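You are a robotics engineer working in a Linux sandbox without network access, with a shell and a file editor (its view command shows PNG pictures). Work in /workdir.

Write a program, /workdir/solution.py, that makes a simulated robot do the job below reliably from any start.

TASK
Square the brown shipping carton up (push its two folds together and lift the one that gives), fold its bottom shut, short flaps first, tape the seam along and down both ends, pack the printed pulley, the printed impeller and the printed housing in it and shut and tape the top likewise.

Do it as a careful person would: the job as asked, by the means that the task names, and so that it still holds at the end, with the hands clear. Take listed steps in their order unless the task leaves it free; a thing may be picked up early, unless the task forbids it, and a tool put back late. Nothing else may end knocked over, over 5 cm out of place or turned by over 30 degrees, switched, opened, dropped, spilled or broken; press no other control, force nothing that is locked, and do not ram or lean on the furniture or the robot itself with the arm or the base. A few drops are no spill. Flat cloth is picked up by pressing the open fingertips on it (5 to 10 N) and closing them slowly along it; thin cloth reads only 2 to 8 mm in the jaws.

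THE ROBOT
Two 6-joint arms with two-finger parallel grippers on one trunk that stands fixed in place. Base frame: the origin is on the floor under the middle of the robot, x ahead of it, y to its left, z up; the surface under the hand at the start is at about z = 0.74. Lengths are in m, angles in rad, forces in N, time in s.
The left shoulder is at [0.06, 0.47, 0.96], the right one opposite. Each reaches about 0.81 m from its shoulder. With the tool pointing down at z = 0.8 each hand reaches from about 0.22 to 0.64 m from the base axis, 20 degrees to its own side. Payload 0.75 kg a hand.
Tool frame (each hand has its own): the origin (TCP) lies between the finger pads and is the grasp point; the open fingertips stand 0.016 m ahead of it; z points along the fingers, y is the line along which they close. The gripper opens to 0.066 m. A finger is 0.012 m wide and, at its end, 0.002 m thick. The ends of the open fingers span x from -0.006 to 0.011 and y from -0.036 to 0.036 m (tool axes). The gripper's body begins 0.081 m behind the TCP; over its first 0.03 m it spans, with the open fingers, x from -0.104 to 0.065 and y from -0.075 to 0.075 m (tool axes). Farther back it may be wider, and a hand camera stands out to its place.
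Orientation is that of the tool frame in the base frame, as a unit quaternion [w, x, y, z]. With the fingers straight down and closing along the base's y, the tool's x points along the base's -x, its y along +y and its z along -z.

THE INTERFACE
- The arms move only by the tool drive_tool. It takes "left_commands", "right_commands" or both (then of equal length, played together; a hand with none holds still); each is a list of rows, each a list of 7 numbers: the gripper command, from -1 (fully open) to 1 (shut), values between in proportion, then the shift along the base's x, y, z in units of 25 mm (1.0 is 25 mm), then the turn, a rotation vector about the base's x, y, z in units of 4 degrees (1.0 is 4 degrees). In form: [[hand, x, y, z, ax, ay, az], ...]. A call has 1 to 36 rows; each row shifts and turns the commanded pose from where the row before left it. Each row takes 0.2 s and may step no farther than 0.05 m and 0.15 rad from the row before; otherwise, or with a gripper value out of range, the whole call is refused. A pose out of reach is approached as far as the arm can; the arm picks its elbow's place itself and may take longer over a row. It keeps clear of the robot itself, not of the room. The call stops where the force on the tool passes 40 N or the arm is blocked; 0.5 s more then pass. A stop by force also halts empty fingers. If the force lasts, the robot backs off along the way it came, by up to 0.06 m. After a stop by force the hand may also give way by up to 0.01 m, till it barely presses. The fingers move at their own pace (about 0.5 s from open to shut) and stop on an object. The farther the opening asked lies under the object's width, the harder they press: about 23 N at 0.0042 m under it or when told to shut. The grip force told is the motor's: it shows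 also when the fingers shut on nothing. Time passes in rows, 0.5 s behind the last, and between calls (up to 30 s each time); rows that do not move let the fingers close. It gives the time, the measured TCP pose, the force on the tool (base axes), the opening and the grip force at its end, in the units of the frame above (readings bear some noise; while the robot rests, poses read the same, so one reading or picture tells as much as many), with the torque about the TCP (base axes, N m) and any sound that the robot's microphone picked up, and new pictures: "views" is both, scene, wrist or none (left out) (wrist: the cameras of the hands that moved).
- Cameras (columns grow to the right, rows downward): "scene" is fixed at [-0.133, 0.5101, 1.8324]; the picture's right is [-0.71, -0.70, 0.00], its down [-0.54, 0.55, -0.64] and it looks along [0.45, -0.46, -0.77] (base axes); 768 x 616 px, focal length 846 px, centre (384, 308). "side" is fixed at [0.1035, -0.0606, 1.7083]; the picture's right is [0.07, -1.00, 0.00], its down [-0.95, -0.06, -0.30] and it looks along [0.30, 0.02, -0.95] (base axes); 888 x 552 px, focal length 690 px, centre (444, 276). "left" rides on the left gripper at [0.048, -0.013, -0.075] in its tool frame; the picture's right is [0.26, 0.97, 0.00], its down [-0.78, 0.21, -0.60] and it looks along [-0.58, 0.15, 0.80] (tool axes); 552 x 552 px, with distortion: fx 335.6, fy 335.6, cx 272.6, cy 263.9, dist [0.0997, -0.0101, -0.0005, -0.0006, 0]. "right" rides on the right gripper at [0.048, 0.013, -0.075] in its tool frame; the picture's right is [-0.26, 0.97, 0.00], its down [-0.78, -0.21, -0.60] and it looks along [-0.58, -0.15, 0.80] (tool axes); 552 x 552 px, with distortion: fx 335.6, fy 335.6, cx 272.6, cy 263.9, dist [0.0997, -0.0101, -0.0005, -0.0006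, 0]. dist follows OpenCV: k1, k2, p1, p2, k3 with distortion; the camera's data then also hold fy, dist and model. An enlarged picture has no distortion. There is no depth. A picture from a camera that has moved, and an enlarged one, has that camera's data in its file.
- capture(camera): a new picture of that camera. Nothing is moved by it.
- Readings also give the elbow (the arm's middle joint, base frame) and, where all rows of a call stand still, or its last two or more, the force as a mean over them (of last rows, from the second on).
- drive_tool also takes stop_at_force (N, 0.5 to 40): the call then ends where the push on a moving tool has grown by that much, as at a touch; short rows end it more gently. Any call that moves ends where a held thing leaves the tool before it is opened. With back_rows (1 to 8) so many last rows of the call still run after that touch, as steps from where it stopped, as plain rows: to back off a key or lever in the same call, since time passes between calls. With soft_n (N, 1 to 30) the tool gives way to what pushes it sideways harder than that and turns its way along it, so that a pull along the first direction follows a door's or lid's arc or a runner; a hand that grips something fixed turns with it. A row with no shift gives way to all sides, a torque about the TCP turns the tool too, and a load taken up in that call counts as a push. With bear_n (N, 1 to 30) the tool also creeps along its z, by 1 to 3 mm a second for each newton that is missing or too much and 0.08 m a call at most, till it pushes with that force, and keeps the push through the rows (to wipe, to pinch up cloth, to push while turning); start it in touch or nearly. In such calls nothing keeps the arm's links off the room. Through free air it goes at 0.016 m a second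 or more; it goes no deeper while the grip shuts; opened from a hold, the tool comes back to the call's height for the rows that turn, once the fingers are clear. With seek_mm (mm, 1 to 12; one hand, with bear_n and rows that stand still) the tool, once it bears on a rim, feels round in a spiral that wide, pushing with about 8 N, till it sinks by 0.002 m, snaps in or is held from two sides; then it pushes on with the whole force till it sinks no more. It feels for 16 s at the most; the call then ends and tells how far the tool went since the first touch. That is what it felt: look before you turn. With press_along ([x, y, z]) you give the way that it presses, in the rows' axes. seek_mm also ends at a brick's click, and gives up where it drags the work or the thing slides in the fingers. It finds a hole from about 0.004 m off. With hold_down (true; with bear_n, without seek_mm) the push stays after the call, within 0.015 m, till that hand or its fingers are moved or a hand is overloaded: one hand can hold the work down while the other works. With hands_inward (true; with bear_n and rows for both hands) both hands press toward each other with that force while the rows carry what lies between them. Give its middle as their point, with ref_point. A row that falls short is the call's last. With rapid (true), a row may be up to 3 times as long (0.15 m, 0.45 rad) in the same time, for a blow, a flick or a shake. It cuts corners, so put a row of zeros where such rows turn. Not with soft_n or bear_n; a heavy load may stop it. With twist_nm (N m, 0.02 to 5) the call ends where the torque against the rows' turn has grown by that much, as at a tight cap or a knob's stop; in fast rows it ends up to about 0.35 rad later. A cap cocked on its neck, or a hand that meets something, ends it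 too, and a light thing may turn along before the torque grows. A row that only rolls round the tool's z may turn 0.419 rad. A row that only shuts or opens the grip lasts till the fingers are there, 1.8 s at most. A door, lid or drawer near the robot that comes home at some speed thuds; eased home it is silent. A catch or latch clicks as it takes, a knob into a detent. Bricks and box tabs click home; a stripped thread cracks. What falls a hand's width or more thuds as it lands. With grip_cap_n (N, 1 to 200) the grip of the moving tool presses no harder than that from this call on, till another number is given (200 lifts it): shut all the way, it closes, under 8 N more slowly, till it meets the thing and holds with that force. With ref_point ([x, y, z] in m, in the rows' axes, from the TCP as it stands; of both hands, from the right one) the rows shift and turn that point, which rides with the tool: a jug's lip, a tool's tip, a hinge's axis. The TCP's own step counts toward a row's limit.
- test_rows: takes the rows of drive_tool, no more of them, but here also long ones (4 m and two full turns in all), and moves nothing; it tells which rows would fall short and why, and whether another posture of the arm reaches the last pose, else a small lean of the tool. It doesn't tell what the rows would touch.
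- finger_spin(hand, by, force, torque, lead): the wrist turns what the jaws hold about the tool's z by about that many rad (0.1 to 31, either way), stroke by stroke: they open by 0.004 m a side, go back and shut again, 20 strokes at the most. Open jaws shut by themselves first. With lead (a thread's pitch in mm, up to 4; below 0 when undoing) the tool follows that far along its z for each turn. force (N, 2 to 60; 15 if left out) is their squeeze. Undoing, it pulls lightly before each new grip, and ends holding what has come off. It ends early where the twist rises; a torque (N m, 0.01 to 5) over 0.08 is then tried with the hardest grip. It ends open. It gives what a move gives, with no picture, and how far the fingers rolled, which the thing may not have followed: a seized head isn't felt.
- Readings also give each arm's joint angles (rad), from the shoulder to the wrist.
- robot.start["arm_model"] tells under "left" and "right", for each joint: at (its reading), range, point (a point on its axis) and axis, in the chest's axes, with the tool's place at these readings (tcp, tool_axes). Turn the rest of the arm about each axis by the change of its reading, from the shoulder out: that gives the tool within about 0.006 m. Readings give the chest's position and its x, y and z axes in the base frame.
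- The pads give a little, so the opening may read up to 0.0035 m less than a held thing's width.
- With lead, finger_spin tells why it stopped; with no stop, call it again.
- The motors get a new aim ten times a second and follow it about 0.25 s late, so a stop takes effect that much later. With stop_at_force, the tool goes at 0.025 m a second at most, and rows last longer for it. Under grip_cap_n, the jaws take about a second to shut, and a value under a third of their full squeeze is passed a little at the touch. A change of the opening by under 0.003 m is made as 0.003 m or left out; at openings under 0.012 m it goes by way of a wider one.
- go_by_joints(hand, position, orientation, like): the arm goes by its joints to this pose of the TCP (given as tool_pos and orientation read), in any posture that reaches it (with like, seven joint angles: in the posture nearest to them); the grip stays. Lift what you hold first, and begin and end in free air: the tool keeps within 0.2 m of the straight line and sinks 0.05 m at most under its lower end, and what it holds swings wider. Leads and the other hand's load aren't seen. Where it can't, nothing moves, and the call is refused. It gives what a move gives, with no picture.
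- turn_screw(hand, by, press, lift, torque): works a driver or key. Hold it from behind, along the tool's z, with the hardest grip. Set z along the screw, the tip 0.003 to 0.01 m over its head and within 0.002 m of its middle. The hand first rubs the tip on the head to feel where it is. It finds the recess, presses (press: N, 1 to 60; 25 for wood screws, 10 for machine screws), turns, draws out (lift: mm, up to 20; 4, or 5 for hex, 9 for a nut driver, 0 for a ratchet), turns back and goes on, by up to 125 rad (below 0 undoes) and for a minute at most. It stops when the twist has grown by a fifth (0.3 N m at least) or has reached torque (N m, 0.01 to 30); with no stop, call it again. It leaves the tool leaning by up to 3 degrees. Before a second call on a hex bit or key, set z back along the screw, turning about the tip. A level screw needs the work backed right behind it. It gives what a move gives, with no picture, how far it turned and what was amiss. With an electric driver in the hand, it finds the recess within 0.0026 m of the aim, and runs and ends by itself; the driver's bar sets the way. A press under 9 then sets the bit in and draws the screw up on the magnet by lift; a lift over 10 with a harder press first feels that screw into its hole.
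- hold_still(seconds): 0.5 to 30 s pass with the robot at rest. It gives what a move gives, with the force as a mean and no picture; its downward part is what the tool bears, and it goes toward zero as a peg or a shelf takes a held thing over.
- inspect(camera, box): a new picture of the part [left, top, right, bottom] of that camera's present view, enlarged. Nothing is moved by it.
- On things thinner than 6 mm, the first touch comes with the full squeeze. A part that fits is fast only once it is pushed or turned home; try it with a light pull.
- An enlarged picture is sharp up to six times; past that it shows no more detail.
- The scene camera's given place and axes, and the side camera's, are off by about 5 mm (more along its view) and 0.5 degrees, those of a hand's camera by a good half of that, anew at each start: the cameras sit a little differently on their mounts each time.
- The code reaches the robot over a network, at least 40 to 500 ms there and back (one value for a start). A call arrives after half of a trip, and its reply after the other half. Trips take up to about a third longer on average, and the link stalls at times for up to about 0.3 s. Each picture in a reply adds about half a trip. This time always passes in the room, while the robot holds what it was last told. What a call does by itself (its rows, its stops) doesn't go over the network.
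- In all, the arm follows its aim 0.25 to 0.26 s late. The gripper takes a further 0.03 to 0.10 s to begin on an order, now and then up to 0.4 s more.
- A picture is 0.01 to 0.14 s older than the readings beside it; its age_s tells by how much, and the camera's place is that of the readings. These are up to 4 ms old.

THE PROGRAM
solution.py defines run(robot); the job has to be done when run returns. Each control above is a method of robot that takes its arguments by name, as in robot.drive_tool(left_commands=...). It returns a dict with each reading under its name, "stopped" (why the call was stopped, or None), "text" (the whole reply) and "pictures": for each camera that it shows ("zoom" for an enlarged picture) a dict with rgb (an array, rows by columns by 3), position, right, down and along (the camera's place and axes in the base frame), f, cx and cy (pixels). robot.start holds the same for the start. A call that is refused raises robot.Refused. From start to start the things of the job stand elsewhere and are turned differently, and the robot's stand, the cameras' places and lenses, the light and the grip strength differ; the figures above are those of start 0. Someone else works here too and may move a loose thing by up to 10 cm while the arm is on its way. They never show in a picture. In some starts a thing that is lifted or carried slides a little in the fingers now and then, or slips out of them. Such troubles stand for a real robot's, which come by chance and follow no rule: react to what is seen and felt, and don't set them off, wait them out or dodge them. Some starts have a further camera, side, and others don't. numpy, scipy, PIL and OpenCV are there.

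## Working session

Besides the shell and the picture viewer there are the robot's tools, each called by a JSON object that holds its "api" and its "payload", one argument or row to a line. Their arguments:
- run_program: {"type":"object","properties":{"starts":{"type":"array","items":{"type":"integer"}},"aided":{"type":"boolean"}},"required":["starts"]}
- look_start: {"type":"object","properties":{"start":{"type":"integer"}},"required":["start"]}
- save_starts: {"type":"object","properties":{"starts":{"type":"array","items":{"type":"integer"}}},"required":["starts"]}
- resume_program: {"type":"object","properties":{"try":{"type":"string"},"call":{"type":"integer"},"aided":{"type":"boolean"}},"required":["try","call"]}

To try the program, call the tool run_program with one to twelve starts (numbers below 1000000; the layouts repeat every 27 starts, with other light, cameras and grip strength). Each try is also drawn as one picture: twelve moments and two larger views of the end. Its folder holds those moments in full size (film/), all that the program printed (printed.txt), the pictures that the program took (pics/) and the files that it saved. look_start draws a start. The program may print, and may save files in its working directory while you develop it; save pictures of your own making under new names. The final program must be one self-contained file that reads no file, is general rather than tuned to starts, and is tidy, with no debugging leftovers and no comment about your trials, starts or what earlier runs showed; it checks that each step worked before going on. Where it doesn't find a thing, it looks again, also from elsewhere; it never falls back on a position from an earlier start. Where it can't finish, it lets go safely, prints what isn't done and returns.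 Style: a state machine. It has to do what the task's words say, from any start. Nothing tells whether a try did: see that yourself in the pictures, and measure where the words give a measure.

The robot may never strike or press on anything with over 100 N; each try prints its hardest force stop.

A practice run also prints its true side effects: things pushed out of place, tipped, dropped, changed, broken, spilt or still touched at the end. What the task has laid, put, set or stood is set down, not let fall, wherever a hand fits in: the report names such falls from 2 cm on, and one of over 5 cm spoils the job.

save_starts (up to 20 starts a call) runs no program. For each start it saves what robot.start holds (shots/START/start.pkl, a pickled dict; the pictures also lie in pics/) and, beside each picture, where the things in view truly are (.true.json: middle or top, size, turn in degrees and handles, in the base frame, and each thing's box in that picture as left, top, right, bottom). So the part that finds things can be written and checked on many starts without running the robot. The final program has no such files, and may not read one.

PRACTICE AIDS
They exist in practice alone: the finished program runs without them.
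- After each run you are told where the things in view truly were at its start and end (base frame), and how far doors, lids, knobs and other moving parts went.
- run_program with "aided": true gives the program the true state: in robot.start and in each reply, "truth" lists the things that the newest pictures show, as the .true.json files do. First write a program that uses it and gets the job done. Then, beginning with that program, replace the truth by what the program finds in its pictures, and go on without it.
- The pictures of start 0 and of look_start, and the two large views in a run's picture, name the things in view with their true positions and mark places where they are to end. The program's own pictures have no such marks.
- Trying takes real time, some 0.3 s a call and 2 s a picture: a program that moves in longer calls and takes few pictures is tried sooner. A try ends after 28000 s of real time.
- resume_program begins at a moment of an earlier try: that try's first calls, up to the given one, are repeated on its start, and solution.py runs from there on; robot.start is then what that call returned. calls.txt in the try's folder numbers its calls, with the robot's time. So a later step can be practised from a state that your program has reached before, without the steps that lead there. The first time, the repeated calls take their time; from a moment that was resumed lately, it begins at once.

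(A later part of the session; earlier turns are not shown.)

```bash
cd /workdir; cat src/20_arms.py; cat dev/j.py
```

```text
# -------------------------------------------------------------------- arms

OPEN, SHUT = -1.0, 1.0
ROW_SHIFT, ROW_TURN, ROWS = 0.045, 0.14, 36
DRAG = np.radians([0.2, 0.65, 0.6, 0.2, 0.25, 0.3])  # how far friction keeps each joint behind its command
STIFFNESS = vec(70, 280, 260, 22, 65, 13)  # of the joints, N m a rad
ARCHES = [vec(out, up, 0, 0, 0, 0) for out, up in  # of the waist and the shoulder
          ((0, 0), (0, 0.12), (0.12, 0), (0.1, 0.12), (0, 0.25), (0.25, 0), (0.2, 0.25), (0, 0.4), (0.3, 0.4))]
SAG = 9.0  # the arm hangs under its command as if this force pulled at the wrist


def opening(width):
    """The gripper command for this gap between the fingers."""
    return 1 - 2 * min(width / 0.066, 1)


def torques(hand, q, push, contact, weight, centre):
    """The joint torques that hold up the arm and a weight and make the contact point push with this force."""
    def work(q):
        tool, _, wrist = links(hand, q)
        return (tool @ contact) @ push + (tool @ centre)[2] * weight + tool.p[2] + SAG * wrist[2]

    here = work(q)
    return vec(*((work(q + step) - here) / 1e-5 for step in np.eye(6) * 1e-5))


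class Arms:
    """Moves the hands to true poses: the joints' zero errors, their give and their friction are made up for."""

    def __init__(self, robot, crowding):
        self.robot, self.reading, self.crowding = robot, robot.start, crowding
        self.zero = {hand: np.zeros(6) for hand in HANDS}
        self.grip = {hand: OPEN if self.gap(hand) > 0.06 else SHUT for hand in HANDS}
        self.sent, self.aim, self.lead, self.trim, self.push = {}, {}, {}, {}, {}
        self.contact = {hand: EZ * TIP for hand in HANDS}
        self.load = {hand: (0.0, np.zeros(3)) for hand in HANDS}
        for hand in HANDS:
            self.restart(hand)

    def restart(self, hand):
        """The robot's command has fallen back to about where the hand is."""
        self.sent[hand], self.aim[hand] = self.told_pose(hand), self.joints(hand)
        self.lead[hand], self.trim[hand], self.push[hand] = np.zeros(6), np.zeros(6), np.zeros(3)

    def give(self, hand):
        return torques(hand, self.aim[hand], self.push[hand], self.contact[hand], *self.load[hand]) / STIFFNESS

    def command(self, hand):
        """The pose to ask for, so that the joints get to their aim and the hand pushes as it should."""
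        return forward(hand, self.aim[hand] - self.zero[hand] + self.lead[hand] + self.trim[hand] + self.give(hand))

    def advance(self, hand, q, push):
        """Takes a new aim and push. Friction works against the way in which either changes."""
        step, give = q - self.aim[hand], self.give(hand)
        self.aim[hand], self.push[hand] = q, push
        self.lead[hand] = np.clip(self.lead[hand] + 4 * step + self.give(hand) - give, -DRAG, DRAG)
        self.trim[hand] = self.trim[hand] * math.exp(-norm(step) / 0.7)

    def anchor(self, hand, q):
        """Goes to these joint angles by an absolute command, so that later steps count from a known pose."""
        self.restart(hand)
        self.aim[hand] = q
        pose = self.command(hand)
        x, y, z, w = Rotation.from_matrix(pose.R).as_quat().tolist()
        self.reading = self.robot.go_by_joints(hand=hand, position=pose.p.tolist(), orientation=[w, x, y, z],
                                               like=np.insert(q - self.zero[hand], 2, 0).tolist())
        self.sent[hand] = pose
        self.check([hand])

    def check(self, hands):
        if self.reading["stopped"]:
            for hand in hands:
                self.restart(hand)
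            raise Trouble(self.reading["stopped"])

    def heard(self, sound):
        return sound in str(self.reading.get("heard"))

    def set_zero(self, hand, zero):
        self.aim[hand] = self.aim[hand] + zero - self.zero[hand]
        self.zero[hand] = zero

    def told_pose(self, hand):
        w, x, y, z = self.reading[hand + "_orientation"]
        return Pose(self.reading[hand + "_tool_pos"], Rotation.from_quat([x, y, z, w]).as_matrix())

    def told_joints(self, hand):
        return np.delete(np.array(self.reading[hand + "_joint angles"], float), 2)

    def joints(self, hand):
        return self.told_joints(hand) + self.zero[hand]

    def pose(self, hand):
        return forward(hand, self.joints(hand))

    def goal(self, hand):
        return forward(hand, self.aim[hand])

    def miss(self, hand):
        """How far the hand stands from its goal."""
        return self.pose(hand).p - self.goal(hand).p

    def gap(self, hand):
        return self.reading[hand + "_finger_gap"]

    @staticmethod
    def solve(hand, pose):
        q = inverse(hand, pose)
        if q is None:
            raise Trouble("the %s hand cannot reach %s" % (hand, np.round(pose.p, 3)))
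        return q

    def play(self, tracks, push=None, rest=0, **options):
        """Plays lists of joint angles, one a row, while the pushes change to those given."""
        moving = max(len(track) for track in tracks.values())
        ramps = {hand: (push or {}).get(hand, self.push[hand]) for hand in tracks}
        ramps = {hand: ramp if np.ndim(ramp) == 2 else np.linspace(self.push[hand], ramp, moving + 1)[1:]
                 for hand, ramp in ramps.items()}
        for first in range(0, moving + rest, ROWS):
            commands = {}
            for hand, track in tracks.items():
                rows = commands[hand + "_commands"] = []
                for i in range(first, min(moving + rest, first + ROWS)):
                    self.advance(hand, track[min(i, len(track) - 1)], ramps[hand][min(i, moving - 1)])
                    was, now = self.sent[hand], self.command(hand)
                    shift, angle = was.apart(now)
                    self.sent[hand] = now = was.toward(now, 1 / max(1, shift / 0.0495, angle / 0.149))
                    rows.append([self.grip[hand], *((now.p - was.p) / 0.025).tolist(),
                                 *(turn_of(now.R @ was.R.T) / rad(4)).tolist()])
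            self.reading = self.robot.drive_tool(**commands, **options)
            self.check(tracks)

    def follow(self, paths, step=ROW_SHIFT, twist=ROW_TURN, pushes=None, **options):
        """The hands pass through their lists of poses together, on straight lines, with a push for each pose."""
        last = {hand: self.goal(hand) for hand in paths}
        tracks, ramps = {hand: [] for hand in paths}, {hand: [self.push[hand]] for hand in pushes or ()}
        for i in range(max(len(path) for path in paths.values())):
            goals = {hand: path[min(i, len(path) - 1)] for hand, path in paths.items()}
            spans = [last[hand].apart(goals[hand]) for hand in paths]
            count = max(1, *(math.ceil(max(shift / step, angle / twist)) for shift, angle in spans))
            for count in (count, 2 * count, 3 * count):  # near a straight wrist the joints need more time
                legs = {hand: [self.solve(hand, last[hand].toward(goals[hand], k / count)) for k in range(count + 1)]
                        for hand in paths}
                if np.abs(np.diff(list(legs.values()), axis=1)).max() < 0.3:
                    break
            for hand in paths:
                tracks[hand] += legs[hand][1:]
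            for hand, ramp in ramps.items():
                ramp += list(np.linspace(ramp[-1], pushes[hand][i], count + 1)[1:])
            last = goals
        if pushes:
            options["push"] = {hand: ramp[1:] for hand, ramp in ramps.items()}
        self.play(tracks, **options)

    def move(self, goals, **options):
        self.follow({hand: [goal] for hand, goal in goals.items()}, **options)

    def shift(self, shifts, **options):
        self.move({hand: self.goal(hand) + shift for hand, shift in shifts.items()}, **options)

    def route(self, hand, goal, beside):
        """A way by the joints while the other hand takes the way beside it; it arches where it would pass near things."""
        start, end = self.aim[hand], self.solve(hand, goal) if isinstance(goal, Pose) else goal
        crowding, ts, options = self.crowding(hand), np.linspace(0, 1, len(beside))[:, None], []
        for arch in ARCHES:
            way = np.clip(start + ts * (end - start) - np.sin(ts * math.pi) * arch, *JOINT_RANGE.T)
            cost = sum(crowding(forward(hand, q), forward(OTHER[hand], other)) for q, other in zip(way[1:-1], beside[1:-1]))
            options.append((cost + 0.01 * norm(arch), way))
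            if cost < 0.001 or norm(end - start) < 0.05:
                break
        return min(options, key=lambda option: option[0])[1]

    def swing(self, goals, **options):
        """The hands go to poses, or to joint angles, by their joints."""
        ways, effort = {hand: np.tile(self.aim[hand], (21, 1)) for hand in HANDS}, np.full(20, 1e-6)
        for hand in list(goals) * len(goals):
            ways[hand] = self.route(hand, goals[hand], ways[OTHER[hand]])
        for hand in goals:
            poses = [forward(hand, q) for q in ways[hand]]
            spans = np.array([a.apart(b) for a, b in zip(poses, poses[1:])]) / (ROW_SHIFT, ROW_TURN)
            effort = np.column_stack([effort, spans, np.abs(np.diff(ways[hand], axis=0)) / 0.2]).max(1)
        spent = np.cumsum([0, *effort])
        marks = np.linspace(0, spent[-1], math.ceil(spent[-1]) + 1)[1:]
        self.play({hand: np.column_stack([np.interp(marks, spent, angles) for angles in ways[hand].T]) for hand in goals},
                  **options)

    def descend(self, goals, height, **options):
        """The hands swing to places above their goals and come straight down."""
        self.swing({hand: above(hand, goal, height) for hand, goal in goals.items()})
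        self.move(goals, **options)

    def rise(self, hands, height, **options):
        self.move({hand: above(hand, self.goal(hand), height) for hand in hands}, **options)

    def press(self, push, rows=4, **options):
        """The hands keep their aims and change how they push."""
        self.play({hand: [self.aim[hand]] * rows for hand in push}, push=push, **options)

    def bear_down(self, forces, rounds=6):
        """The hands go down until they bear on something with these forces. Gives how far above their aims that is."""
        before = {hand: self.goal(hand).p[2] for hand in forces}
        self.press({hand: self.push[hand] * (1, 1, 0) - EZ * force for hand, force in forces.items()})
        for _ in range(rounds):
            shifts = {hand: EZ * self.miss(hand)[2] for hand in forces if abs(self.miss(hand)[2]) > 0.001}
            if not shifts:
                break
            self.shift(shifts)
        return {hand: EZ * (self.pose(hand).p[2] - before[hand]) for hand in forces}

    def set_grip(self, grips, **options):
        self.grip.update(grips)
        self.play({hand: [self.aim[hand]] * 2 for hand in grips}, **options)

    def settle(self, hands, within=0.0015, tries=3):
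        """Corrects what is left of the joints' errors, in free air."""
        for _ in range(tries):
            off = [hand for hand in hands if norm(self.miss(hand)) > within]
            if not off:
                break
            for hand in off:
                error = self.aim[hand] - self.joints(hand)
                error[np.abs(error) < rad(0.1)] = 0
                self.trim[hand] = self.trim[hand] + error
                self.lead[hand] = np.where(error * self.lead[hand] < 0, 0.5 * DRAG * np.sign(error), self.lead[hand])
            self.play({hand: [self.aim[hand]] for hand in off})




# ---- dev harness
import pickle,time,os,base64,zlib,traceback,sys
np.set_printoptions(precision=3,suppress=True,linewidth=190)
TR={}; LOG=[]; RESUME=None; FIX=True; STOP=None; MAXT=6; DUMP=True; VERB=(); TRACE=(); TRACE_ROWS=4; TRACE_CAM='side'
TRACE_IF=lambda J: any(norm(p)>.1 for p in J.arms.push.values())
class Proxy:
    def __init__(s,robot,n=0): s._r=robot; s.n=n; s.start=robot.start; s.Refused=robot.Refused; s.job=None
    def __getattr__(s,k):
        f=getattr(s._r,k)
        def g(**a):
            s.n+=1; r=f(**a); J=s.job
            for t in r.get('truth') or (): t['call']=s.n; TR[t['name'].replace('brown shipping ','').replace('printed ','')]=t
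            if k!='capture' and J is not None:
                A=J.arms; A.reading=r
                LOG.append(dict(n=s.n,state=J.state,line=[f.lineno for f in traceback.extract_stack() if f.name not in('g','run','play','follow','move','<module>','wrapped')][-3:],aim=dict(A.aim),zero=dict(A.zero),push=dict(A.push),r={x:y for x,y in r.items() if x not in('pictures','truth')}))
                if J.state in VERB: show(J,'   ')
                if J.state in TRACE and k=='drive_tool' and TRACE_IF(J):
                    n=s.n; s.capture(camera=TRACE_CAM); T=truth_carton(s.n,J.true); J.true=T or J.true
                    print('  #%d'%n,*['%s%s m%s P%s'%(h[0],((A.pose(h)@A.contact[h])*1e3).round().astype(int),((A.pose(h)@A.contact[h]-A.goal(h)@A.contact[h])*1e3).round().astype(int),A.push[h].round().astype(int)) for h in HANDS],cs(T),gs(s.n),r.get('heard') or '')
            return r
        return g
def freeze(o):
    if isinstance(o,Proxy): return {'__cls__':'Proxy'}
    if isinstance(o,Counter): return {'__cls__':'Counter','v':dict(o)}
    if isinstance(o,dict): return {k:freeze(v) for k,v in o.items() if k not in('pictures','truth') and not callable(v)}
    if isinstance(o,(list,tuple)): return type(o)(freeze(v) for v in o)
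    if type(o).__name__=='View': return {'__cls__':'View','name':o.name,'png':cv2.imencode('.png',o.rgb)[1],'focal':o.focal,'centre':o.centre,'size':o.size,'pose':freeze(o.pose),'joints':o.joints,'layers':{},'edge':o.edge,'robot':o.robot}
    if type(o).__name__ in globals() and hasattr(o,'__dict__'): return {'__cls__':type(o).__name__,**freeze(o.__dict__)}
    return o
def thaw(o,robot=None):
    if isinstance(o,dict):
        if o.get('__cls__')=='Proxy': return robot
        if o.get('__cls__')=='Counter': return Counter(o['v'])
        if '__cls__' in o:
            c=globals()[o['__cls__']]; x=c.__new__(c); x.__dict__.update({k:thaw(v,robot) for k,v in o.items() if k!='__cls__'})
            if c is View: x.rgb=cv2.imdecode(x.png,1)
            return x
        return {k:thaw(v,robot) for k,v in o.items()}
    if isinstance(o,(list,tuple)): return type(o)(thaw(v,robot) for v in o)
    return o
def show(J,tag='',hands=HANDS):
    a=J.arms
    print(tag,'#%d'%J.robot.n,*['%s p%s miss%s g%.0f'%(h[0],np.round(a.pose(h).p*1e3).astype(int),np.round(a.miss(h)*1e3).astype(int),a.gap(h)*1e3) for h in hands],a.reading['stopped'] or '',a.reading.get('heard') or '')
def truth_carton(since,old=None,TR=TR):
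    C=Carton(TOP,(0,0),0,old.square if old else 90,old.flaps if old else None); C.pose=Pose(np.zeros(3),np.eye(3)); pts={}
    for k,t in TR.items():
        w=k.split()
        if w[0]!='carton' or t['call']<since or 'centre' not in t: continue
        if len(w)==1: pts[0]=t['centre']
        elif w[1] not in WALLS: continue
        elif w[2]=='wall': pts[3*WALLS.index(w[1])]=t['centre']; C.square=180-t['now'] if w[1]=='back' else t['now']
        else: pts[3*WALLS.index(w[1])+(1 if w[2]=='top' else 2)]=t['centre']; C.flaps[w[1],TOP if w[2]=='top' else BOTTOM]=t['now']
    if len(pts)<3: return None
    Q=C.panels(); a=np.array([Q[k].mean(0) for k in pts]); b=np.array([pts[k] for k in pts])
    if np.linalg.svd(a-a.mean(0))[1][1]<.01: return None
    R=Rotation.align_vectors(b-b.mean(0),a-a.mean(0))[0].as_matrix(); C.pose=Pose(b.mean(0)-R@a.mean(0),R)
    D=C.moved(Pose(np.zeros(3),np.eye(3))); D.tilt=deg(D.pose.apart(C.pose)[1]); D.lift=C.pose.p[2]-D.pose.p[2]
    return D
def cs(C):
    if C is None: return 'None'
    return '%s(%.0f,%.0f) y%.0f sq%.0f'%({1:'TOP',-1:'BOT'}.get(C.rest,C.rest),*(C.pose.p[:2]*1e3),deg(C.yaw),C.square)+('' if C.rest in WALLS else ' f%s'%[round(x) for x in C.upper(WALLS)])+(' TILT%.0f'%C.tilt if getattr(C,'tilt',0)>3 else '')
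def gs(n):
    t=TR.get('blue tape gun')
    if not t or t['call']<n or not 45<t['tilt']<135: return ''
    h=np.array(t['handles'][0]); d=t['centre']-h; l=math.atan2(d[0],-d[2])-rad(11.25); u=vec(math.sin(l),0,-math.cos(l)); v=vec(math.cos(l),0,math.sin(l))
    p=(h+.235*u-.0325*v+EY*d[1]*2.5)*1e3
    return 'GUN l%.0f t%d y%d [%.0f %.0f %.0f] g%.1f'%(deg(l),t['tilt'],t['yaw'],p[0],p[1],t['foot_top_z'][0]*1e3,spy.job.arms.gap('right')*1e3)
def cdiff(a,b):
    """Largest distance of a panel corner to the nearest true one."""
    A,B=a.panels().reshape(-1,3),b.panels().reshape(-1,3); return np.linalg.norm(A[:,None]-B,axis=-1).min(1).max()
def dump(J,kind,**d):
    if DUMP: pickle.dump(freeze(dict(state=J.state,views=J.seen,TR=dict(TR),n=J.robot.n,since=J.since,hands={h:J.arms.pose(h) for h in HANDS},**d)),open('%s_%03d.pkl'%(kind,J.robot.n),'wb'))
def tpart(J,name):
    t=TR.get(name); return t and t['call']>=J.since and t
def spy(name,report):
    f=globals()[name]
    def g(views,*a,**k):
        if spy.depth: return f(views,*a,**k)
        spy.depth+=1; t=time.process_time()
        try: r=f(views,*a,**k)
        finally: spy.depth-=1
        spy.job.seen=views; spy.job.cpu+=time.process_time()-t
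        return report(spy.job,r,*a,**k)
    globals()[name]=g
spy.depth=0
def r_carton(kind):
    def rep(J,r,*a,**k):
        C=r[1] if isinstance(r,tuple) else r; T=truth_carton(J.since,J.true); J.true=T or J.true
        d=cdiff(C,T) if C and T else 0; bad=T is not None and (C is None or d>.025)
        if kind!='follow' or bad or d>.012: print('    %s #%d'%(kind,J.robot.n),cs(C),'| true',cs(T),'d%.0f'%(d*1e3),'MISSEEN' if bad else '')
        dump(J,'c'+kind,args=a,result=C,true=T)
        if bad and FIX: return (0,T) if isinstance(r,tuple) else T
        return r
    return rep
def r_part(J,r,name,*a):
    t=tpart(J,name); d=r and t and (r[0].p[:2]-t['centre'][:2])*1e3; y=r and t and name=='housing' and deg(wrap(bearing(r[0].R[:,0])-rad(t['yaw']),math.pi))
    bad=bool(t and (r is None or norm(d)>10 or abs(y)>10 or r[1]!=(name!='housing')))
    if J.state!='choose' or bad: print('    %s #%d'%(name,J.robot.n),r and (r[0].p[:2]*1e3).round(),'err',None if d is None or d is False else np.round(d),y and round(y),t and t['tilt'] or '',('MISSEEN',t['centre']) if bad else '')
    if J.state!='choose': dump(J,'p'+name,args=a,result=r)
    return r
def r_gun(J,r,*a):
    t=tpart(J,'blue tape gun'); print('    gun #%d'%J.robot.n,r and ((r.p[:2]*1e3).round(),round(deg(bearing(r.R[:,0])),1)),'| true',t and (t['centre'],t['yaw'],t['tilt'])); dump(J,'gun',args=a,result=r)
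    return r
def r_hold(J,r,*a):
    print('    hold #%d dip %.1f'%(J.robot.n,deg(math.asin(-r.R[2,2]))),(r.p*1e3).round(1)); dump(J,'hold',args=a,result=r); return r
for _n,_r in dict(find_carton=r_carton('find'),find_flat_carton=r_carton('flat'),follow_carton=r_carton('follow'),fit_carton=r_carton('fit'),find_part=r_part,find_gun=r_gun,fit_hold=r_hold).items(): spy(_n,_r)
def look_tape(J):
    J.withdraw(); J.pictures(); C=truth_carton(J.since,J.true) or J.carton; A=J.arms; rows=[]
    yaw=wrap(C.yaw,math.pi); S=placed(*C.pose.p[:2],yaw,C.pose.p[2]+.053)
    for side in (1,-1):
        t=S@vec(side*.1135,0,-.035); best=[]
        for h,az,dip,d in itertools.product(HANDS,(-50,-25,0,25,50),(30,45,60),(.18,.24)):
            P=peering(h,t,90+90*side+az,dip,d)
            if ease(h,[P])>.05 and clearance(J.heights(),P@HAND_BODY)>.02: best.append((math.cos(rad(az))*math.cos(rad(dip)),h,P))
        if not best: continue
        _,h,P=max(best,key=lambda b:b[0]); A.swing({h:P},rest=2); v=J.pictures([h],False)[0]; J.withdraw([h])
        y,z=np.meshgrid(np.linspace(-.08,.08,480)*side,np.linspace(.01,-.11,360)); im=v.sample(v.rgb,S@np.stack([0*y+side*.1135,y,z],-1))
        im=np.clip(im*(140/max(im[60:300].mean(),10)),0,255).astype(np.uint8)
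        for k in range(0,11): im[30+30*k,:12+12*(k%5==0)]=255
        rows.append(im)
    v=J.pictures(())[-1]; x,y=np.meshgrid(np.linspace(-.13,.13,480),np.linspace(.0975,-.0975,360)); rows.append(v.sample(v.rgb,S@np.stack([x,y,0*x],-1)))
    cv2.imwrite('tape_%d.png'%J.robot.n,np.hstack(rows)[...,::-1])
class Halt(BaseException): pass
STATES='calibrate survey choose clear lay square_up roll turn fold_short spread pack fold_long take_gun tape_far_wall tape_seam tape_near_wall cut return_gun finish'.split()
def run(robot):
    global print
    import builtins; real=builtins.print; out=open('log.txt','w')
    def print(*a,**k): k['file']=out; real(*a,**k); out.flush()
    robot=Proxy(robot); first='calibrate'; J=Job(robot); J.true=None; J.since=0; J.cpu=0; J.state=None
    if RESUME:
        robot.n,first,old=pickle.loads(zlib.decompress(base64.b64decode(RESUME))); old=thaw(old,robot); J.arms.__dict__.update(old.__dict__.pop('arms').__dict__); J.__dict__.update(old.__dict__); J.visits['trouble']=0; J.edge=J.edge or J.ground.edge
    robot.job=spy.job=J; J.seen=None
    def play(*a,f=J.arms.play,**k):
        global ROWS
        ROWS=TRACE_ROWS if J.state in TRACE and (k.get('push') or TRACE_IF(J)) else 36
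        return f(*a,**k)
    J.arms.play=play
    def pictures(*a,f=J.pictures):
        if J.state!='survey': J.since=robot.n+1
        return f(*a)
    J.pictures=pictures
    for name in STATES:
        def wrapped(f=getattr(J,name),name=name):
            J.state=name; J.seen=None
            if name!='calibrate':
                J.visits[name,len(J.taped)]-=1; pickle.dump((robot.n,name,freeze(J)),open('ck_%03d_%s.pkl'%(robot.n,name),'wb')); J.visits[name,len(J.taped)]+=1
            if name!='choose': print('>%s #%d t=%.0f'%(name,robot.n,J.arms.reading['clock']))
            if STOP and STOP(J,name) or J.visits['trouble']>=MAXT: raise Halt()
            return f()
        setattr(J,name,wrapped)
    try: J.run(first)
    except Halt: print('HALT')
    except Exception: traceback.print_exc(file=out); real('CRASH')
    print('END #%d t=%.0f cpu=%.0f'%(robot.n,J.arms.reading['clock'],J.cpu))
    pickle.dump(LOG,open('log.pkl','wb')); real('END',J.state,'#%d t=%.0f troubles'%(robot.n,J.arms.reading['clock']),J.visits['trouble'])
```

```bash
cd /workdir; cat dev/ed.py; cat dev/v.sh; cat runs/061_start123/log.txt | cut -c1-230 | tail -45
```

```text
G,A,K,C,S,R,J=['/workdir/src/%s.py'%x for x in('10_geo','20_arms','30_cams','40_carton','50_sight','60_ground','70_job')]
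def sub(f,a,b,n=1):
    s=open(f).read(); assert s.count(a)>=1,('missing',f,a); assert n==0 or s.count(a)==n,(f,a,s.count(a)); open(f,'w').write(s.replace(a,b))
def span(f,a,b,new):
    s=open(f).read(); i=s.index(a); j=s.index(b,i) if b else len(s); open(f,'w').write(s[:i]+new+s[j:])
#!/bin/bash
# v.sh run [from-line-regex] : compact log
f=$(ls -d /workdir/runs/$1* | tail -1)/log.txt
sed -n "/${2:-.}/,\$p" $f | grep -v "err \[ *-\?[0-9]\. *-\?[0-9]\.\] \(False\|-\?[0-9]\) *[0-9]* *$" | sed 's/array//g; s/  */ /g; s/, /,/g' | cut -c1-${3:-150}
>tape_near_wall #353 t=630
  #355 l[362  22 924] m[1 3 0] P[ -2   0 -20] r[250 -25 918] m[2 4 8] P[4 0 0] BOT(362,-36) y2 sq88 f[90, 93, 90, 92] GUN l55 t87 y-3 [234 -40 876] g23.4 rip
  #357 l[362  22 924] m[1 3 1] P[ -2   0 -20] r[249 -26 919] m[0 5 6] P[4 0 0] BOT(362,-36) y2 sq88 f[90, 93, 90, 92] GUN l55 t87 y-3 [234 -42 877] g23.4 
  #359 l[362  22 924] m[1 3 0] P[ -2   0 -20] r[251 -29 925] m[2 4 7] P[4 0 0] BOT(362,-36) y2 sq88 f[90, 93, 90, 92] GUN l55 t87 y-3 [235 -45 882] g23.7 rip
  #361 l[362  22 924] m[1 3 0] P[ -2   0 -20] r[251 -27 933] m[3 5 9] P[4 0 0] BOT(362,-36) y2 sq88 f[90, 93, 90, 92] GUN l55 t87 y-3 [235 -44 890] g23.7 
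  #363 l[362  23 924] m[1 3 0] P[ -2   0 -20] r[251 -28 937] m[3 5 9] P[4 0 0] BOT(362,-36) y2 sq88 f[90, 93, 90, 92] GUN l55 t87 y-3 [234 -46 894] g23.7 
  #366 l[362  23 924] m[1 3 0] P[ -2   0 -20] r[250 -28 919] m[3 3 6] P[4 0 0] BOT(362,-36) y2 sq88 f[90, 93, 90, 92] GUN l55 t87 y-3 [235 -44 875] g23.4 rip
  #368 l[363  23 924] m[2 3 0] P[ -2   0 -20] r[251 -27 912] m[3 4 8] P[4 0 0] BOT(362,-36) y2 sq88 f[90, 92, 90, 92] GUN l55 t87 y-3 [235 -45 867] g23.7 
  #370 l[362  23 924] m[1 3 1] P[ -2   0 -20] r[251 -27 903] m[2 5 8] P[4 0 0] BOT(362,-35) y2 sq88 f[90, 92, 90, 92] GUN l55 t87 y-3 [236 -44 859] g23.7 rip
  #372 l[362  23 924] m[1 4 1] P[ -2   0 -20] r[251 -28 894] m[2 4 8] P[4 0 0] BOT(362,-35) y2 sq88 f[90, 92, 90, 92] GUN l55 t87 y-3 [236 -46 850] g23.7 
  #374 l[361  23 923] m[1 4 0] P[ -2   0 -20] r[251 -28 885] m[3 4 7] P[4 0 0] BOT(362,-35) y2 sq88 f[90, 92, 90, 92] GUN l55 t87 y-3 [236 -46 841] g23.7 
>cut #375 t=654
  #376 l[362  24 923] m[1 4 0] P[ -2   0 -20] r[254 -26 877] m[ 6  5 10] P[3 0 0] BOT(362,-35) y2 sq88 f[90, 92, 90, 92] GUN l46 t87 y-4 [234 -46 835] g23.7 
  #378 l[362  23 924] m[1 4 0] P[ -2   0 -20] r[256 -25 876] m[4 7 9] P[3 0 0] BOT(362,-35) y2 sq88 f[90, 92, 90, 92] GUN l44 t86 y-4 [235 -43 834] g23.7 
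  #380 l[362  24 923] m[1 4 0] P[ -2   0 -20] r[259 -26 876] m[3 7 9] P[4 0 0] BOT(363,-35) y2 sq88 f[90, 92, 90, 92] GUN l40 t85 y-6 [235 -47 835] g24.0 snap
>return_gun #388 t=673
HALT
END #388 t=673 cpu=110
```

```bash
cd /workdir; cat src/50_sight.py src/40_carton.py
```

```text
# ------------------------------------------------------------------- sight


def cylinder(u, v, radius, low, high):
    ring = np.linspace(0, 2 * math.pi, 20, endpoint=False)
    return np.array([[u + radius * math.cos(t), v + radius * math.sin(t), z] for z in (low, high) for t in ring])


# A shape gives, for each colour, convex solids in the thing's own axes, with the origin on its underside.
PARTS = {"pulley": {"red": [cylinder(0, 0, 0.026, 0, 0.02), cylinder(0, 0, 0.01, 0, 0.03)]},
         "impeller": {"navy": [cylinder(0, 0, 0.0265, 0, 0.024)]},
         "housing": {"yellow": [block((-0.03, 0.03), (-0.02, 0.02), (0, 0.034)),
                                block((-0.038, 0.038), (-0.022, 0.022), (0, 0.003))]}}
ON_EDGE = Pose(vec(0, 0.013, 0.026), turn(EX * math.pi / 2))
TAPE_RUN = np.array([[u, v, z] for u, v in ((0.081, 0.0376), (0.1318, -0.0574), (0.138, -0.063)) for z in (0.004, 0.053)])
GUN = {"orange": [cylinder(0.0355, 0.009, 0.054, 0.004, 0.053), TAPE_RUN],
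       "blue": [cylinder(0.0355, 0.009, 0.037, 0.05, 0.054), block((-0.153, -0.033), (-0.0285, -0.0085), (0.014, 0.044))]}
GUN_FRAME = block((-0.045, 0.155), (-0.063, 0.0), (0, 0.055))
WORKTOP = Map(0.005, (0.14, 0.72), (-0.8, 0.66))


def placed(x, y, yaw, z=TABLE):
    return Pose(vec(x, y, z), turn(EZ * yaw))


def climb(score, values, steps, halvings=4):
    """Seeks the highest score near the given values, one value at a time and in ever smaller steps."""
    values = np.array(values, float)
    best = score(values)
    for k in range(halvings + 1):
        before = -math.inf
        while best > before:
            before = best
            for step in np.concatenate([np.diag(steps), -np.diag(steps)]) / 2 ** k:
                while (trial := score(values + step)) > best + 1e-6:
                    values, best = values + step, trial
    return best, values


def cover(views, shape, pose):
    """The evidence under a shape's outlines."""
    total = 0.0
    for view in views:
        for colour, solids in shape.items():
            window, mask = view.outline([pose @ solid for solid in solids])
            total += float((view.evidence(colour)[window] * mask).sum())
    return total


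def likeness(views, shape, pose):
    """From 0 to 1: how well the two best views show the shape's colours inside its outlines and not around them."""
    marks = [0.0, 0.0]
    for view in views:
        inside = around = area = 0.0
        for colour, solids in shape.items():
            halo = 1 + int(0.012 * view.focal[0] / norm(pose.p - view.pose.p))
            window, mask = view.outline([pose @ solid for solid in solids], halo)
            seen = view.mask(colour)[window]
            inside += (seen * mask).sum()
            around += (seen * (cv2.dilate(mask, box_kernel(2 * halo + 1)) - mask)).sum()
            area += mask.sum()
        marks.append((inside - around) / (area + 60))
    return float(np.mean(sorted(marks)[-2:]))


def spots(views, colour, z, radius, count, grid=WORKTOP):
    """The places where the views, laid over each other at that height, show most of a colour."""
    points = grid.at(z)
    votes = sum(view.sample(view.evidence(colour), points) for view in views)
    votes = cv2.GaussianBlur(votes, (0, 0), 0.5 * radius / grid.cell)
    found = []
    for _ in range(count):
        found.append(grid.xy[np.unravel_index(votes.argmax(), votes.shape)])
        votes[np.linalg.norm(grid.xy - found[-1], axis=-1) < 2.5 * radius] = -1e3
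    return found


def around(place, reach):
    return Map(0.005, (place[0] - reach, place[0] + reach), (place[1] - reach, place[1] + reach))


def fit_shape(views, shape, places, yaws, z=TABLE):
    """The best pose of a shape that lies at one of the places, and its likeness."""
    fits = []
    for place in places:
        def score(values):
            return cover(views, shape, placed(*values, z))

        start = max((climb(score, [*place[:2], yaw], [0.008, 0.008, 0], 0) for yaw in yaws), key=lambda fit: fit[0])
        pose = placed(*climb(score, start[1], [0.004, 0.004, 0.16 if len(yaws) > 1 else 0], 3)[1], z)
        fits.append((pose, likeness(views, shape, pose)))
    return max(fits, key=lambda fit: fit[1])


def find_part(views, name, gun, grid=WORKTOP, z=TABLE):
    """A part's pose, with its y along the line on which to grip it, and whether any line will do; or None."""
    shape, yaws = PARTS[name], np.radians([0, 30, 60, 90, 120, 150])
    (colour, solids), = shape.items()
    places = spots(views, colour, z + 0.018, 0.025, 5 if grid is WORKTOP else 2, grid)
    if gun:
        body = gun @ np.linspace((-0.15, -0.0185, 0), (0.06, 0.005, 0), 12)
        places = [place for place in places if np.linalg.norm(body[:, :2] - place, axis=1).min() > 0.05]
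    if not places:
        return None
    pose, mark = fit_shape(views, shape, places, yaws if name == "housing" else [0], z)
    if name != "housing" and mark < 0.75:
        edge, edge_mark = fit_shape(views, {colour: [ON_EDGE @ solid for solid in solids]}, places, yaws, z)
        if edge_mark > max(mark + 0.1, 0.5):
            return edge, False
    return (pose, name != "housing") if mark > 0.4 else None


def find_gun(views, grid=WORKTOP):
    """The pose of the tape gun as it lies on the table, or None."""
    hub = vec(0.0355, 0.009, 0)
    shape = {colour: [solid - hub for solid in solids] for colour, solids in GUN.items()}
    places = spots(views, "blue", TABLE + 0.053, 0.04, 4, grid)
    pose, mark = fit_shape(views, shape, places, np.radians(np.arange(0, 360, 15)))
    return pose - pose.R @ hub if mark > 0.3 else None


EDGE_STEPS = (np.arange(10) + 0.5) / 10


def carton_score(views, carton, edges=True):
    """How well the carton's outline covers brown, and how well its edges lie on edges of the pictures."""
    quads = carton.panels()
    total = cover(views, {"brown": quads}, Pose(np.zeros(3), np.eye(3)))
    if not edges:
        return total
    weights = np.ones((len(WALLS), 3, 4))
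    weights[:, 0] = 0, 1, 0, 0
    weights[:, 1:, 0] = [[min(abs(carton.flaps[wall, end]) / 40, 1) for end in (TOP, BOTTOM)] for wall in WALLS]
    first, last = quads.reshape(-1, 3), np.roll(quads, -1, 1).reshape(-1, 3)
    points = first[:, None] + (last - first)[:, None] * EDGE_STEPS[:, None]
    origin, u, v = quads[:, 0], quads[:, 1] - quads[:, 0], quads[:, 3] - quads[:, 0]
    dual = np.linalg.inv(np.stack([u, v, np.cross(u, v)], -1))
    local = np.einsum("qij,eskj->eski".replace("k", "q"), dual, points[:, :, None] - origin)
    for view in views:
        eye = np.einsum("qij,qj->qi", dual, view.pose.p - origin)
        share = local[..., 2] / (local[..., 2] - eye[:, 2] + 1e-12)
        hit = local[..., :2] + share[..., None] * (eye[:, :2] - local[..., :2])
        hidden = ((share > 0.004) & (share < 1) & (np.abs(hit - 0.5) < 0.49).all(-1)).any(-1)
        dx, dy = (view.pixel(last) - view.pixel(first)).T[..., None]
        length = np.hypot(dx, dy) + 1e-6
        xx, xy, yy = np.moveaxis(view.sample(view.slopes(), points), -1, 0)
        across = np.sqrt(np.maximum(xx * dy * dy - 2 * xy * dx * dy + yy * dx * dx, 0)) / length
        marks = (np.tanh(across / 0.04) - 0.3) * (~hidden & (xx > 0)) * np.minimum(length, 500)
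        total += 0.8 * float(weights.ravel() @ marks.sum(-1))
    return total


def fit_carton(views, carton, walls=WALLS, squares=True, edges=True):
    """Fits the carton's place, its square and the upper flaps of these walls, starting from the one given."""
    keys = [(wall, carton.rest) for wall in walls if carton.rest not in WALLS + carton.taped]
    keys = [key for key in keys if key[0] in LONG_WALLS or min(carton.upper(LONG_WALLS)) < 30]

    def build(values):
        return carton.but(place=values[:2], yaw=values[2], square=float(np.clip(values[3], 2, 135)),
                          flaps=dict(zip(keys, values[4:])))

    def rough(values):
        return carton_score(views, build(values), False)

    def fine(values):
        return carton_score(views, build(values)) - 15 * np.minimum(np.abs(values - start)[4:], 40).sum()

    start = values = vec(*carton.pose.p[:2], carton.yaw, carton.square, *(carton.flaps[key] for key in keys))
    steps = vec(0.004, 0.004, 0.04, 4 * squares, *[4] * len(keys))
    best, values = climb(rough, values, steps * (np.arange(len(steps)) < 4) * 4, 2)
    for _ in range((1 + bool(keys)) * edges):
        for i in range(4, len(values)):
            trials = [np.where(np.arange(len(values)) == i, angle, values) for angle in range(-75, 126, 3)]
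            values = max(trials + [values], key=fine)
        best, values = climb(fine, values, steps, 3)
    return best, build(values)


def carton_likeness(views, carton):
    return likeness(views, {"brown": list(carton.panels() - carton.pose.p)}, Pose(carton.pose.p, np.eye(3)))


def best_carton(views, guesses, keep, walls=WALLS, squares=True):
    """The guesses are fitted by their outlines, and the best of them by their edges too."""
    rough = sorted((fit_carton(views, guess, (), squares, False) for guess in guesses), key=lambda fit: -fit[0])
    kept = []
    for _, carton in rough:
        if len(kept) < keep and all(carton.rest != other.rest or carton.apart(other) > 0.01 for other in kept):
            kept.append(carton)
    return max((fit_carton(views, carton, walls, squares) for carton in kept), key=lambda fit: fit[0])


def find_flat_carton(views):
    guesses = [Carton("front", place, rad(yaw), 2) for place in spots(views, "brown", TABLE + 0.01, 0.12, 2)
               for yaw in (30, 90, 150)]
    carton = best_carton(views, guesses, 1, squares=False)[1]
    fits = [fit_carton(views, carton.but(yaw=carton.yaw + flip), squares=False) for flip in (0, math.pi)]
    carton = max(fits, key=lambda fit: fit[0])[1]
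    return carton if carton_likeness(views, carton) > 0.6 else None


def find_carton(views, guesses, anyhow):
    """The carton, if it is much like one of the guesses (the likeliest first); with anyhow, also if it is not."""
    place, = spots(views, "brown", guesses[0].pose.p[2], 0.1, 1, around(guesses[0].pose.p, 0.25))
    fits = [best_carton(views, [guess, guess.but(place=place)], 1) for guess in guesses]
    score, carton = max(fits, key=lambda fit: fit[0] * (1.02 if fit is fits[0] else 1))
    if anyhow:
        turns = [Pose(np.zeros(3), turn(EZ * rad(yaw)) @ turn(tumble)) for yaw in (0, 45, 90, 135)
                 for tumble in (0 * EZ, EX * math.pi / 2, EY * math.pi / 2, -EY * math.pi / 2)]
        others = [guesses[0].moved(motion).but(place=place) for motion in turns]
        other_score, other = best_carton(views, others + [others[0].but(square=20)], 3)
        carton = other if other_score > 1.03 * score else carton
    return carton if carton_likeness(views, carton) > (0.6 if anyhow else 0.78) else None


def follow_carton(views, carton):
    """The carton's present place, its shape being known."""
    place, = spots(views, "brown", carton.pose.p[2], 0.1, 1, around(carton.pose.p, 0.15))
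    return best_carton(views, [carton, carton.but(place=place)], 2, (), False)[1]


def gun_hold(dip, u=-0.052, w=0.024):
    """The hand's pose in the gun's axes."""
    return Pose(vec(u, -0.0185, w), axes(slanted(EX, dip), y=-EY))


SEATED = gun_hold(42, -0.052, 0.022)  # the end of the handle rests against the hand


def fit_hold(views, tool):
    """How the gun sits in the hand: it can swing between the pads and slide along them."""
    def score(values):
        return cover(views, GUN, tool @ gun_hold(*values).inverse()) - 8 * (((values - usual) / spread) ** 2).sum()

    usual, spread = vec(43, -0.052, 0.023), vec(5, 0.003, 0.002)
    return gun_hold(*climb(score, usual, spread, 3)[1])


# ------------------------------------------------------------------ carton

LONG, WIDE, FLAP, CARD = 0.22, 0.15, 0.075, 0.0035
WALLS = ("front", "left", "back", "right")
SHORT_WALLS, LONG_WALLS = ("left", "right"), ("front", "back")
CREASE = {"front": 0.0513, "back": 0.0513, "left": 0.0475, "right": 0.0475}  # from a wall's middle to its flaps
TOP, BOTTOM = 1, -1


class Carton:
    """The carton's place and shape. Its x runs to the left wall, y to the back wall and z to the top flaps.

    It rests with one end up (TOP or BOTTOM), or lies with a wall down. The angle between the front and the left
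    wall is its square; a flap's angle is 0 in line with its wall and 90 when shut. Both are in degrees.
    """

    def __init__(self, rest, place, yaw, square=90.0, flaps=None, taped=()):
        self.rest, self.yaw, self.square, self.taped = rest, yaw, square, taped
        self.flaps = {key: 90.0 if key[1] in taped else (flaps or {}).get(key, 0.0)
                      for key in itertools.product(WALLS, (TOP, BOTTOM))}
        if rest in WALLS:
            middle, along, out, _ = self.wall(rest)
            R, height = np.array([along, np.cross(-out, along), -out]), middle @ out + CARD / 2
        else:
            R = np.diag([1.0, rest, rest])
            height = max(CREASE[wall] + max(FLAP * math.cos(rad(self.flaps[wall, -rest])), CARD / 2) for wall in WALLS)
        self.pose = Pose(vec(place[0], place[1], TABLE + height), turn(EZ * yaw) @ R)

    def but(self, **changes):
        """A copy with some things changed."""
        flaps = {**self.flaps, **changes.pop("flaps", {})}
        kept = {"rest": self.rest, "place": self.pose.p, "yaw": self.yaw, "square": self.square, "taped": self.taped}
        return Carton(**{**kept, **changes}, flaps=flaps)

    def moved(self, motion):
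        """The carton as it comes to rest after this motion."""
        pose = motion @ self.pose
        downs = {**{wall: self.wall(wall)[2] for wall in WALLS}, TOP: -EZ, BOTTOM: EZ}
        rest = min(downs, key=lambda key: pose.R[2] @ downs[key])
        along = pose.R @ (self.wall(rest)[1] if rest in WALLS else EX)
        return self.but(rest=rest, place=pose.p, yaw=bearing(along))

    def wall(self, name):
        """A wall's middle, its level direction and its outward normal in the carton's axes, and its length."""
        slant = vec(-math.cos(rad(self.square)), math.sin(rad(self.square)), 0)
        sign = 1 if name in ("front", "left") else -1
        if name in LONG_WALLS:
            middle, along, length = -sign * slant * WIDE / 2, sign * EX, LONG
        else:
            middle, along, length = sign * EX * LONG / 2, sign * slant, WIDE
        out = vec(along[1], -along[0], 0)
        return middle + out * CARD / 2, along, out, length

    def hinge(self, name):
        """The middle of the crease of a wall's upper flap, and the wall's outward normal."""
        middle, _, out, _ = self.wall(name)
        return self.pose @ (middle + EZ * self.rest * CREASE[name]), self.pose.R @ out

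    def facing(self, walls):
        """Which of two opposite walls faces which hand."""
        return dict(zip(HANDS, sorted(walls, key=lambda wall: -self.pose.R[1] @ self.wall(wall)[2])))

    def upper(self, walls):
        """The angles of these walls' upper flaps."""
        return [self.flaps[wall, self.rest] for wall in walls]

    def panels(self):
        """The corners of the walls and flaps: for each wall the wall itself, its top flap and its bottom flap."""
        quads = []
        for name in WALLS:
            middle, along, out, length = self.wall(name)
            side, rise = along * (length + CARD) / 2, EZ * CREASE[name]
            quads.append([middle - side - rise, middle + side - rise, middle + side + rise, middle - side + rise])
            for end in (TOP, BOTTOM):
                angle, root, side = rad(self.flaps[name, end]), middle + rise * end, along * (length / 2 - 0.003)
                reach = (EZ * end * math.cos(angle) - out * math.sin(angle)) * FLAP
                quads.append([root - side, root + side, root + side + reach, root - side + reach])
        return self.pose @ np.array(quads)

    def apart(self, other):
        """The farthest that a corner of the walls lies from its like."""
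        return float(np.linalg.norm(self.panels()[::3] - other.panels()[::3], axis=-1).max())
```

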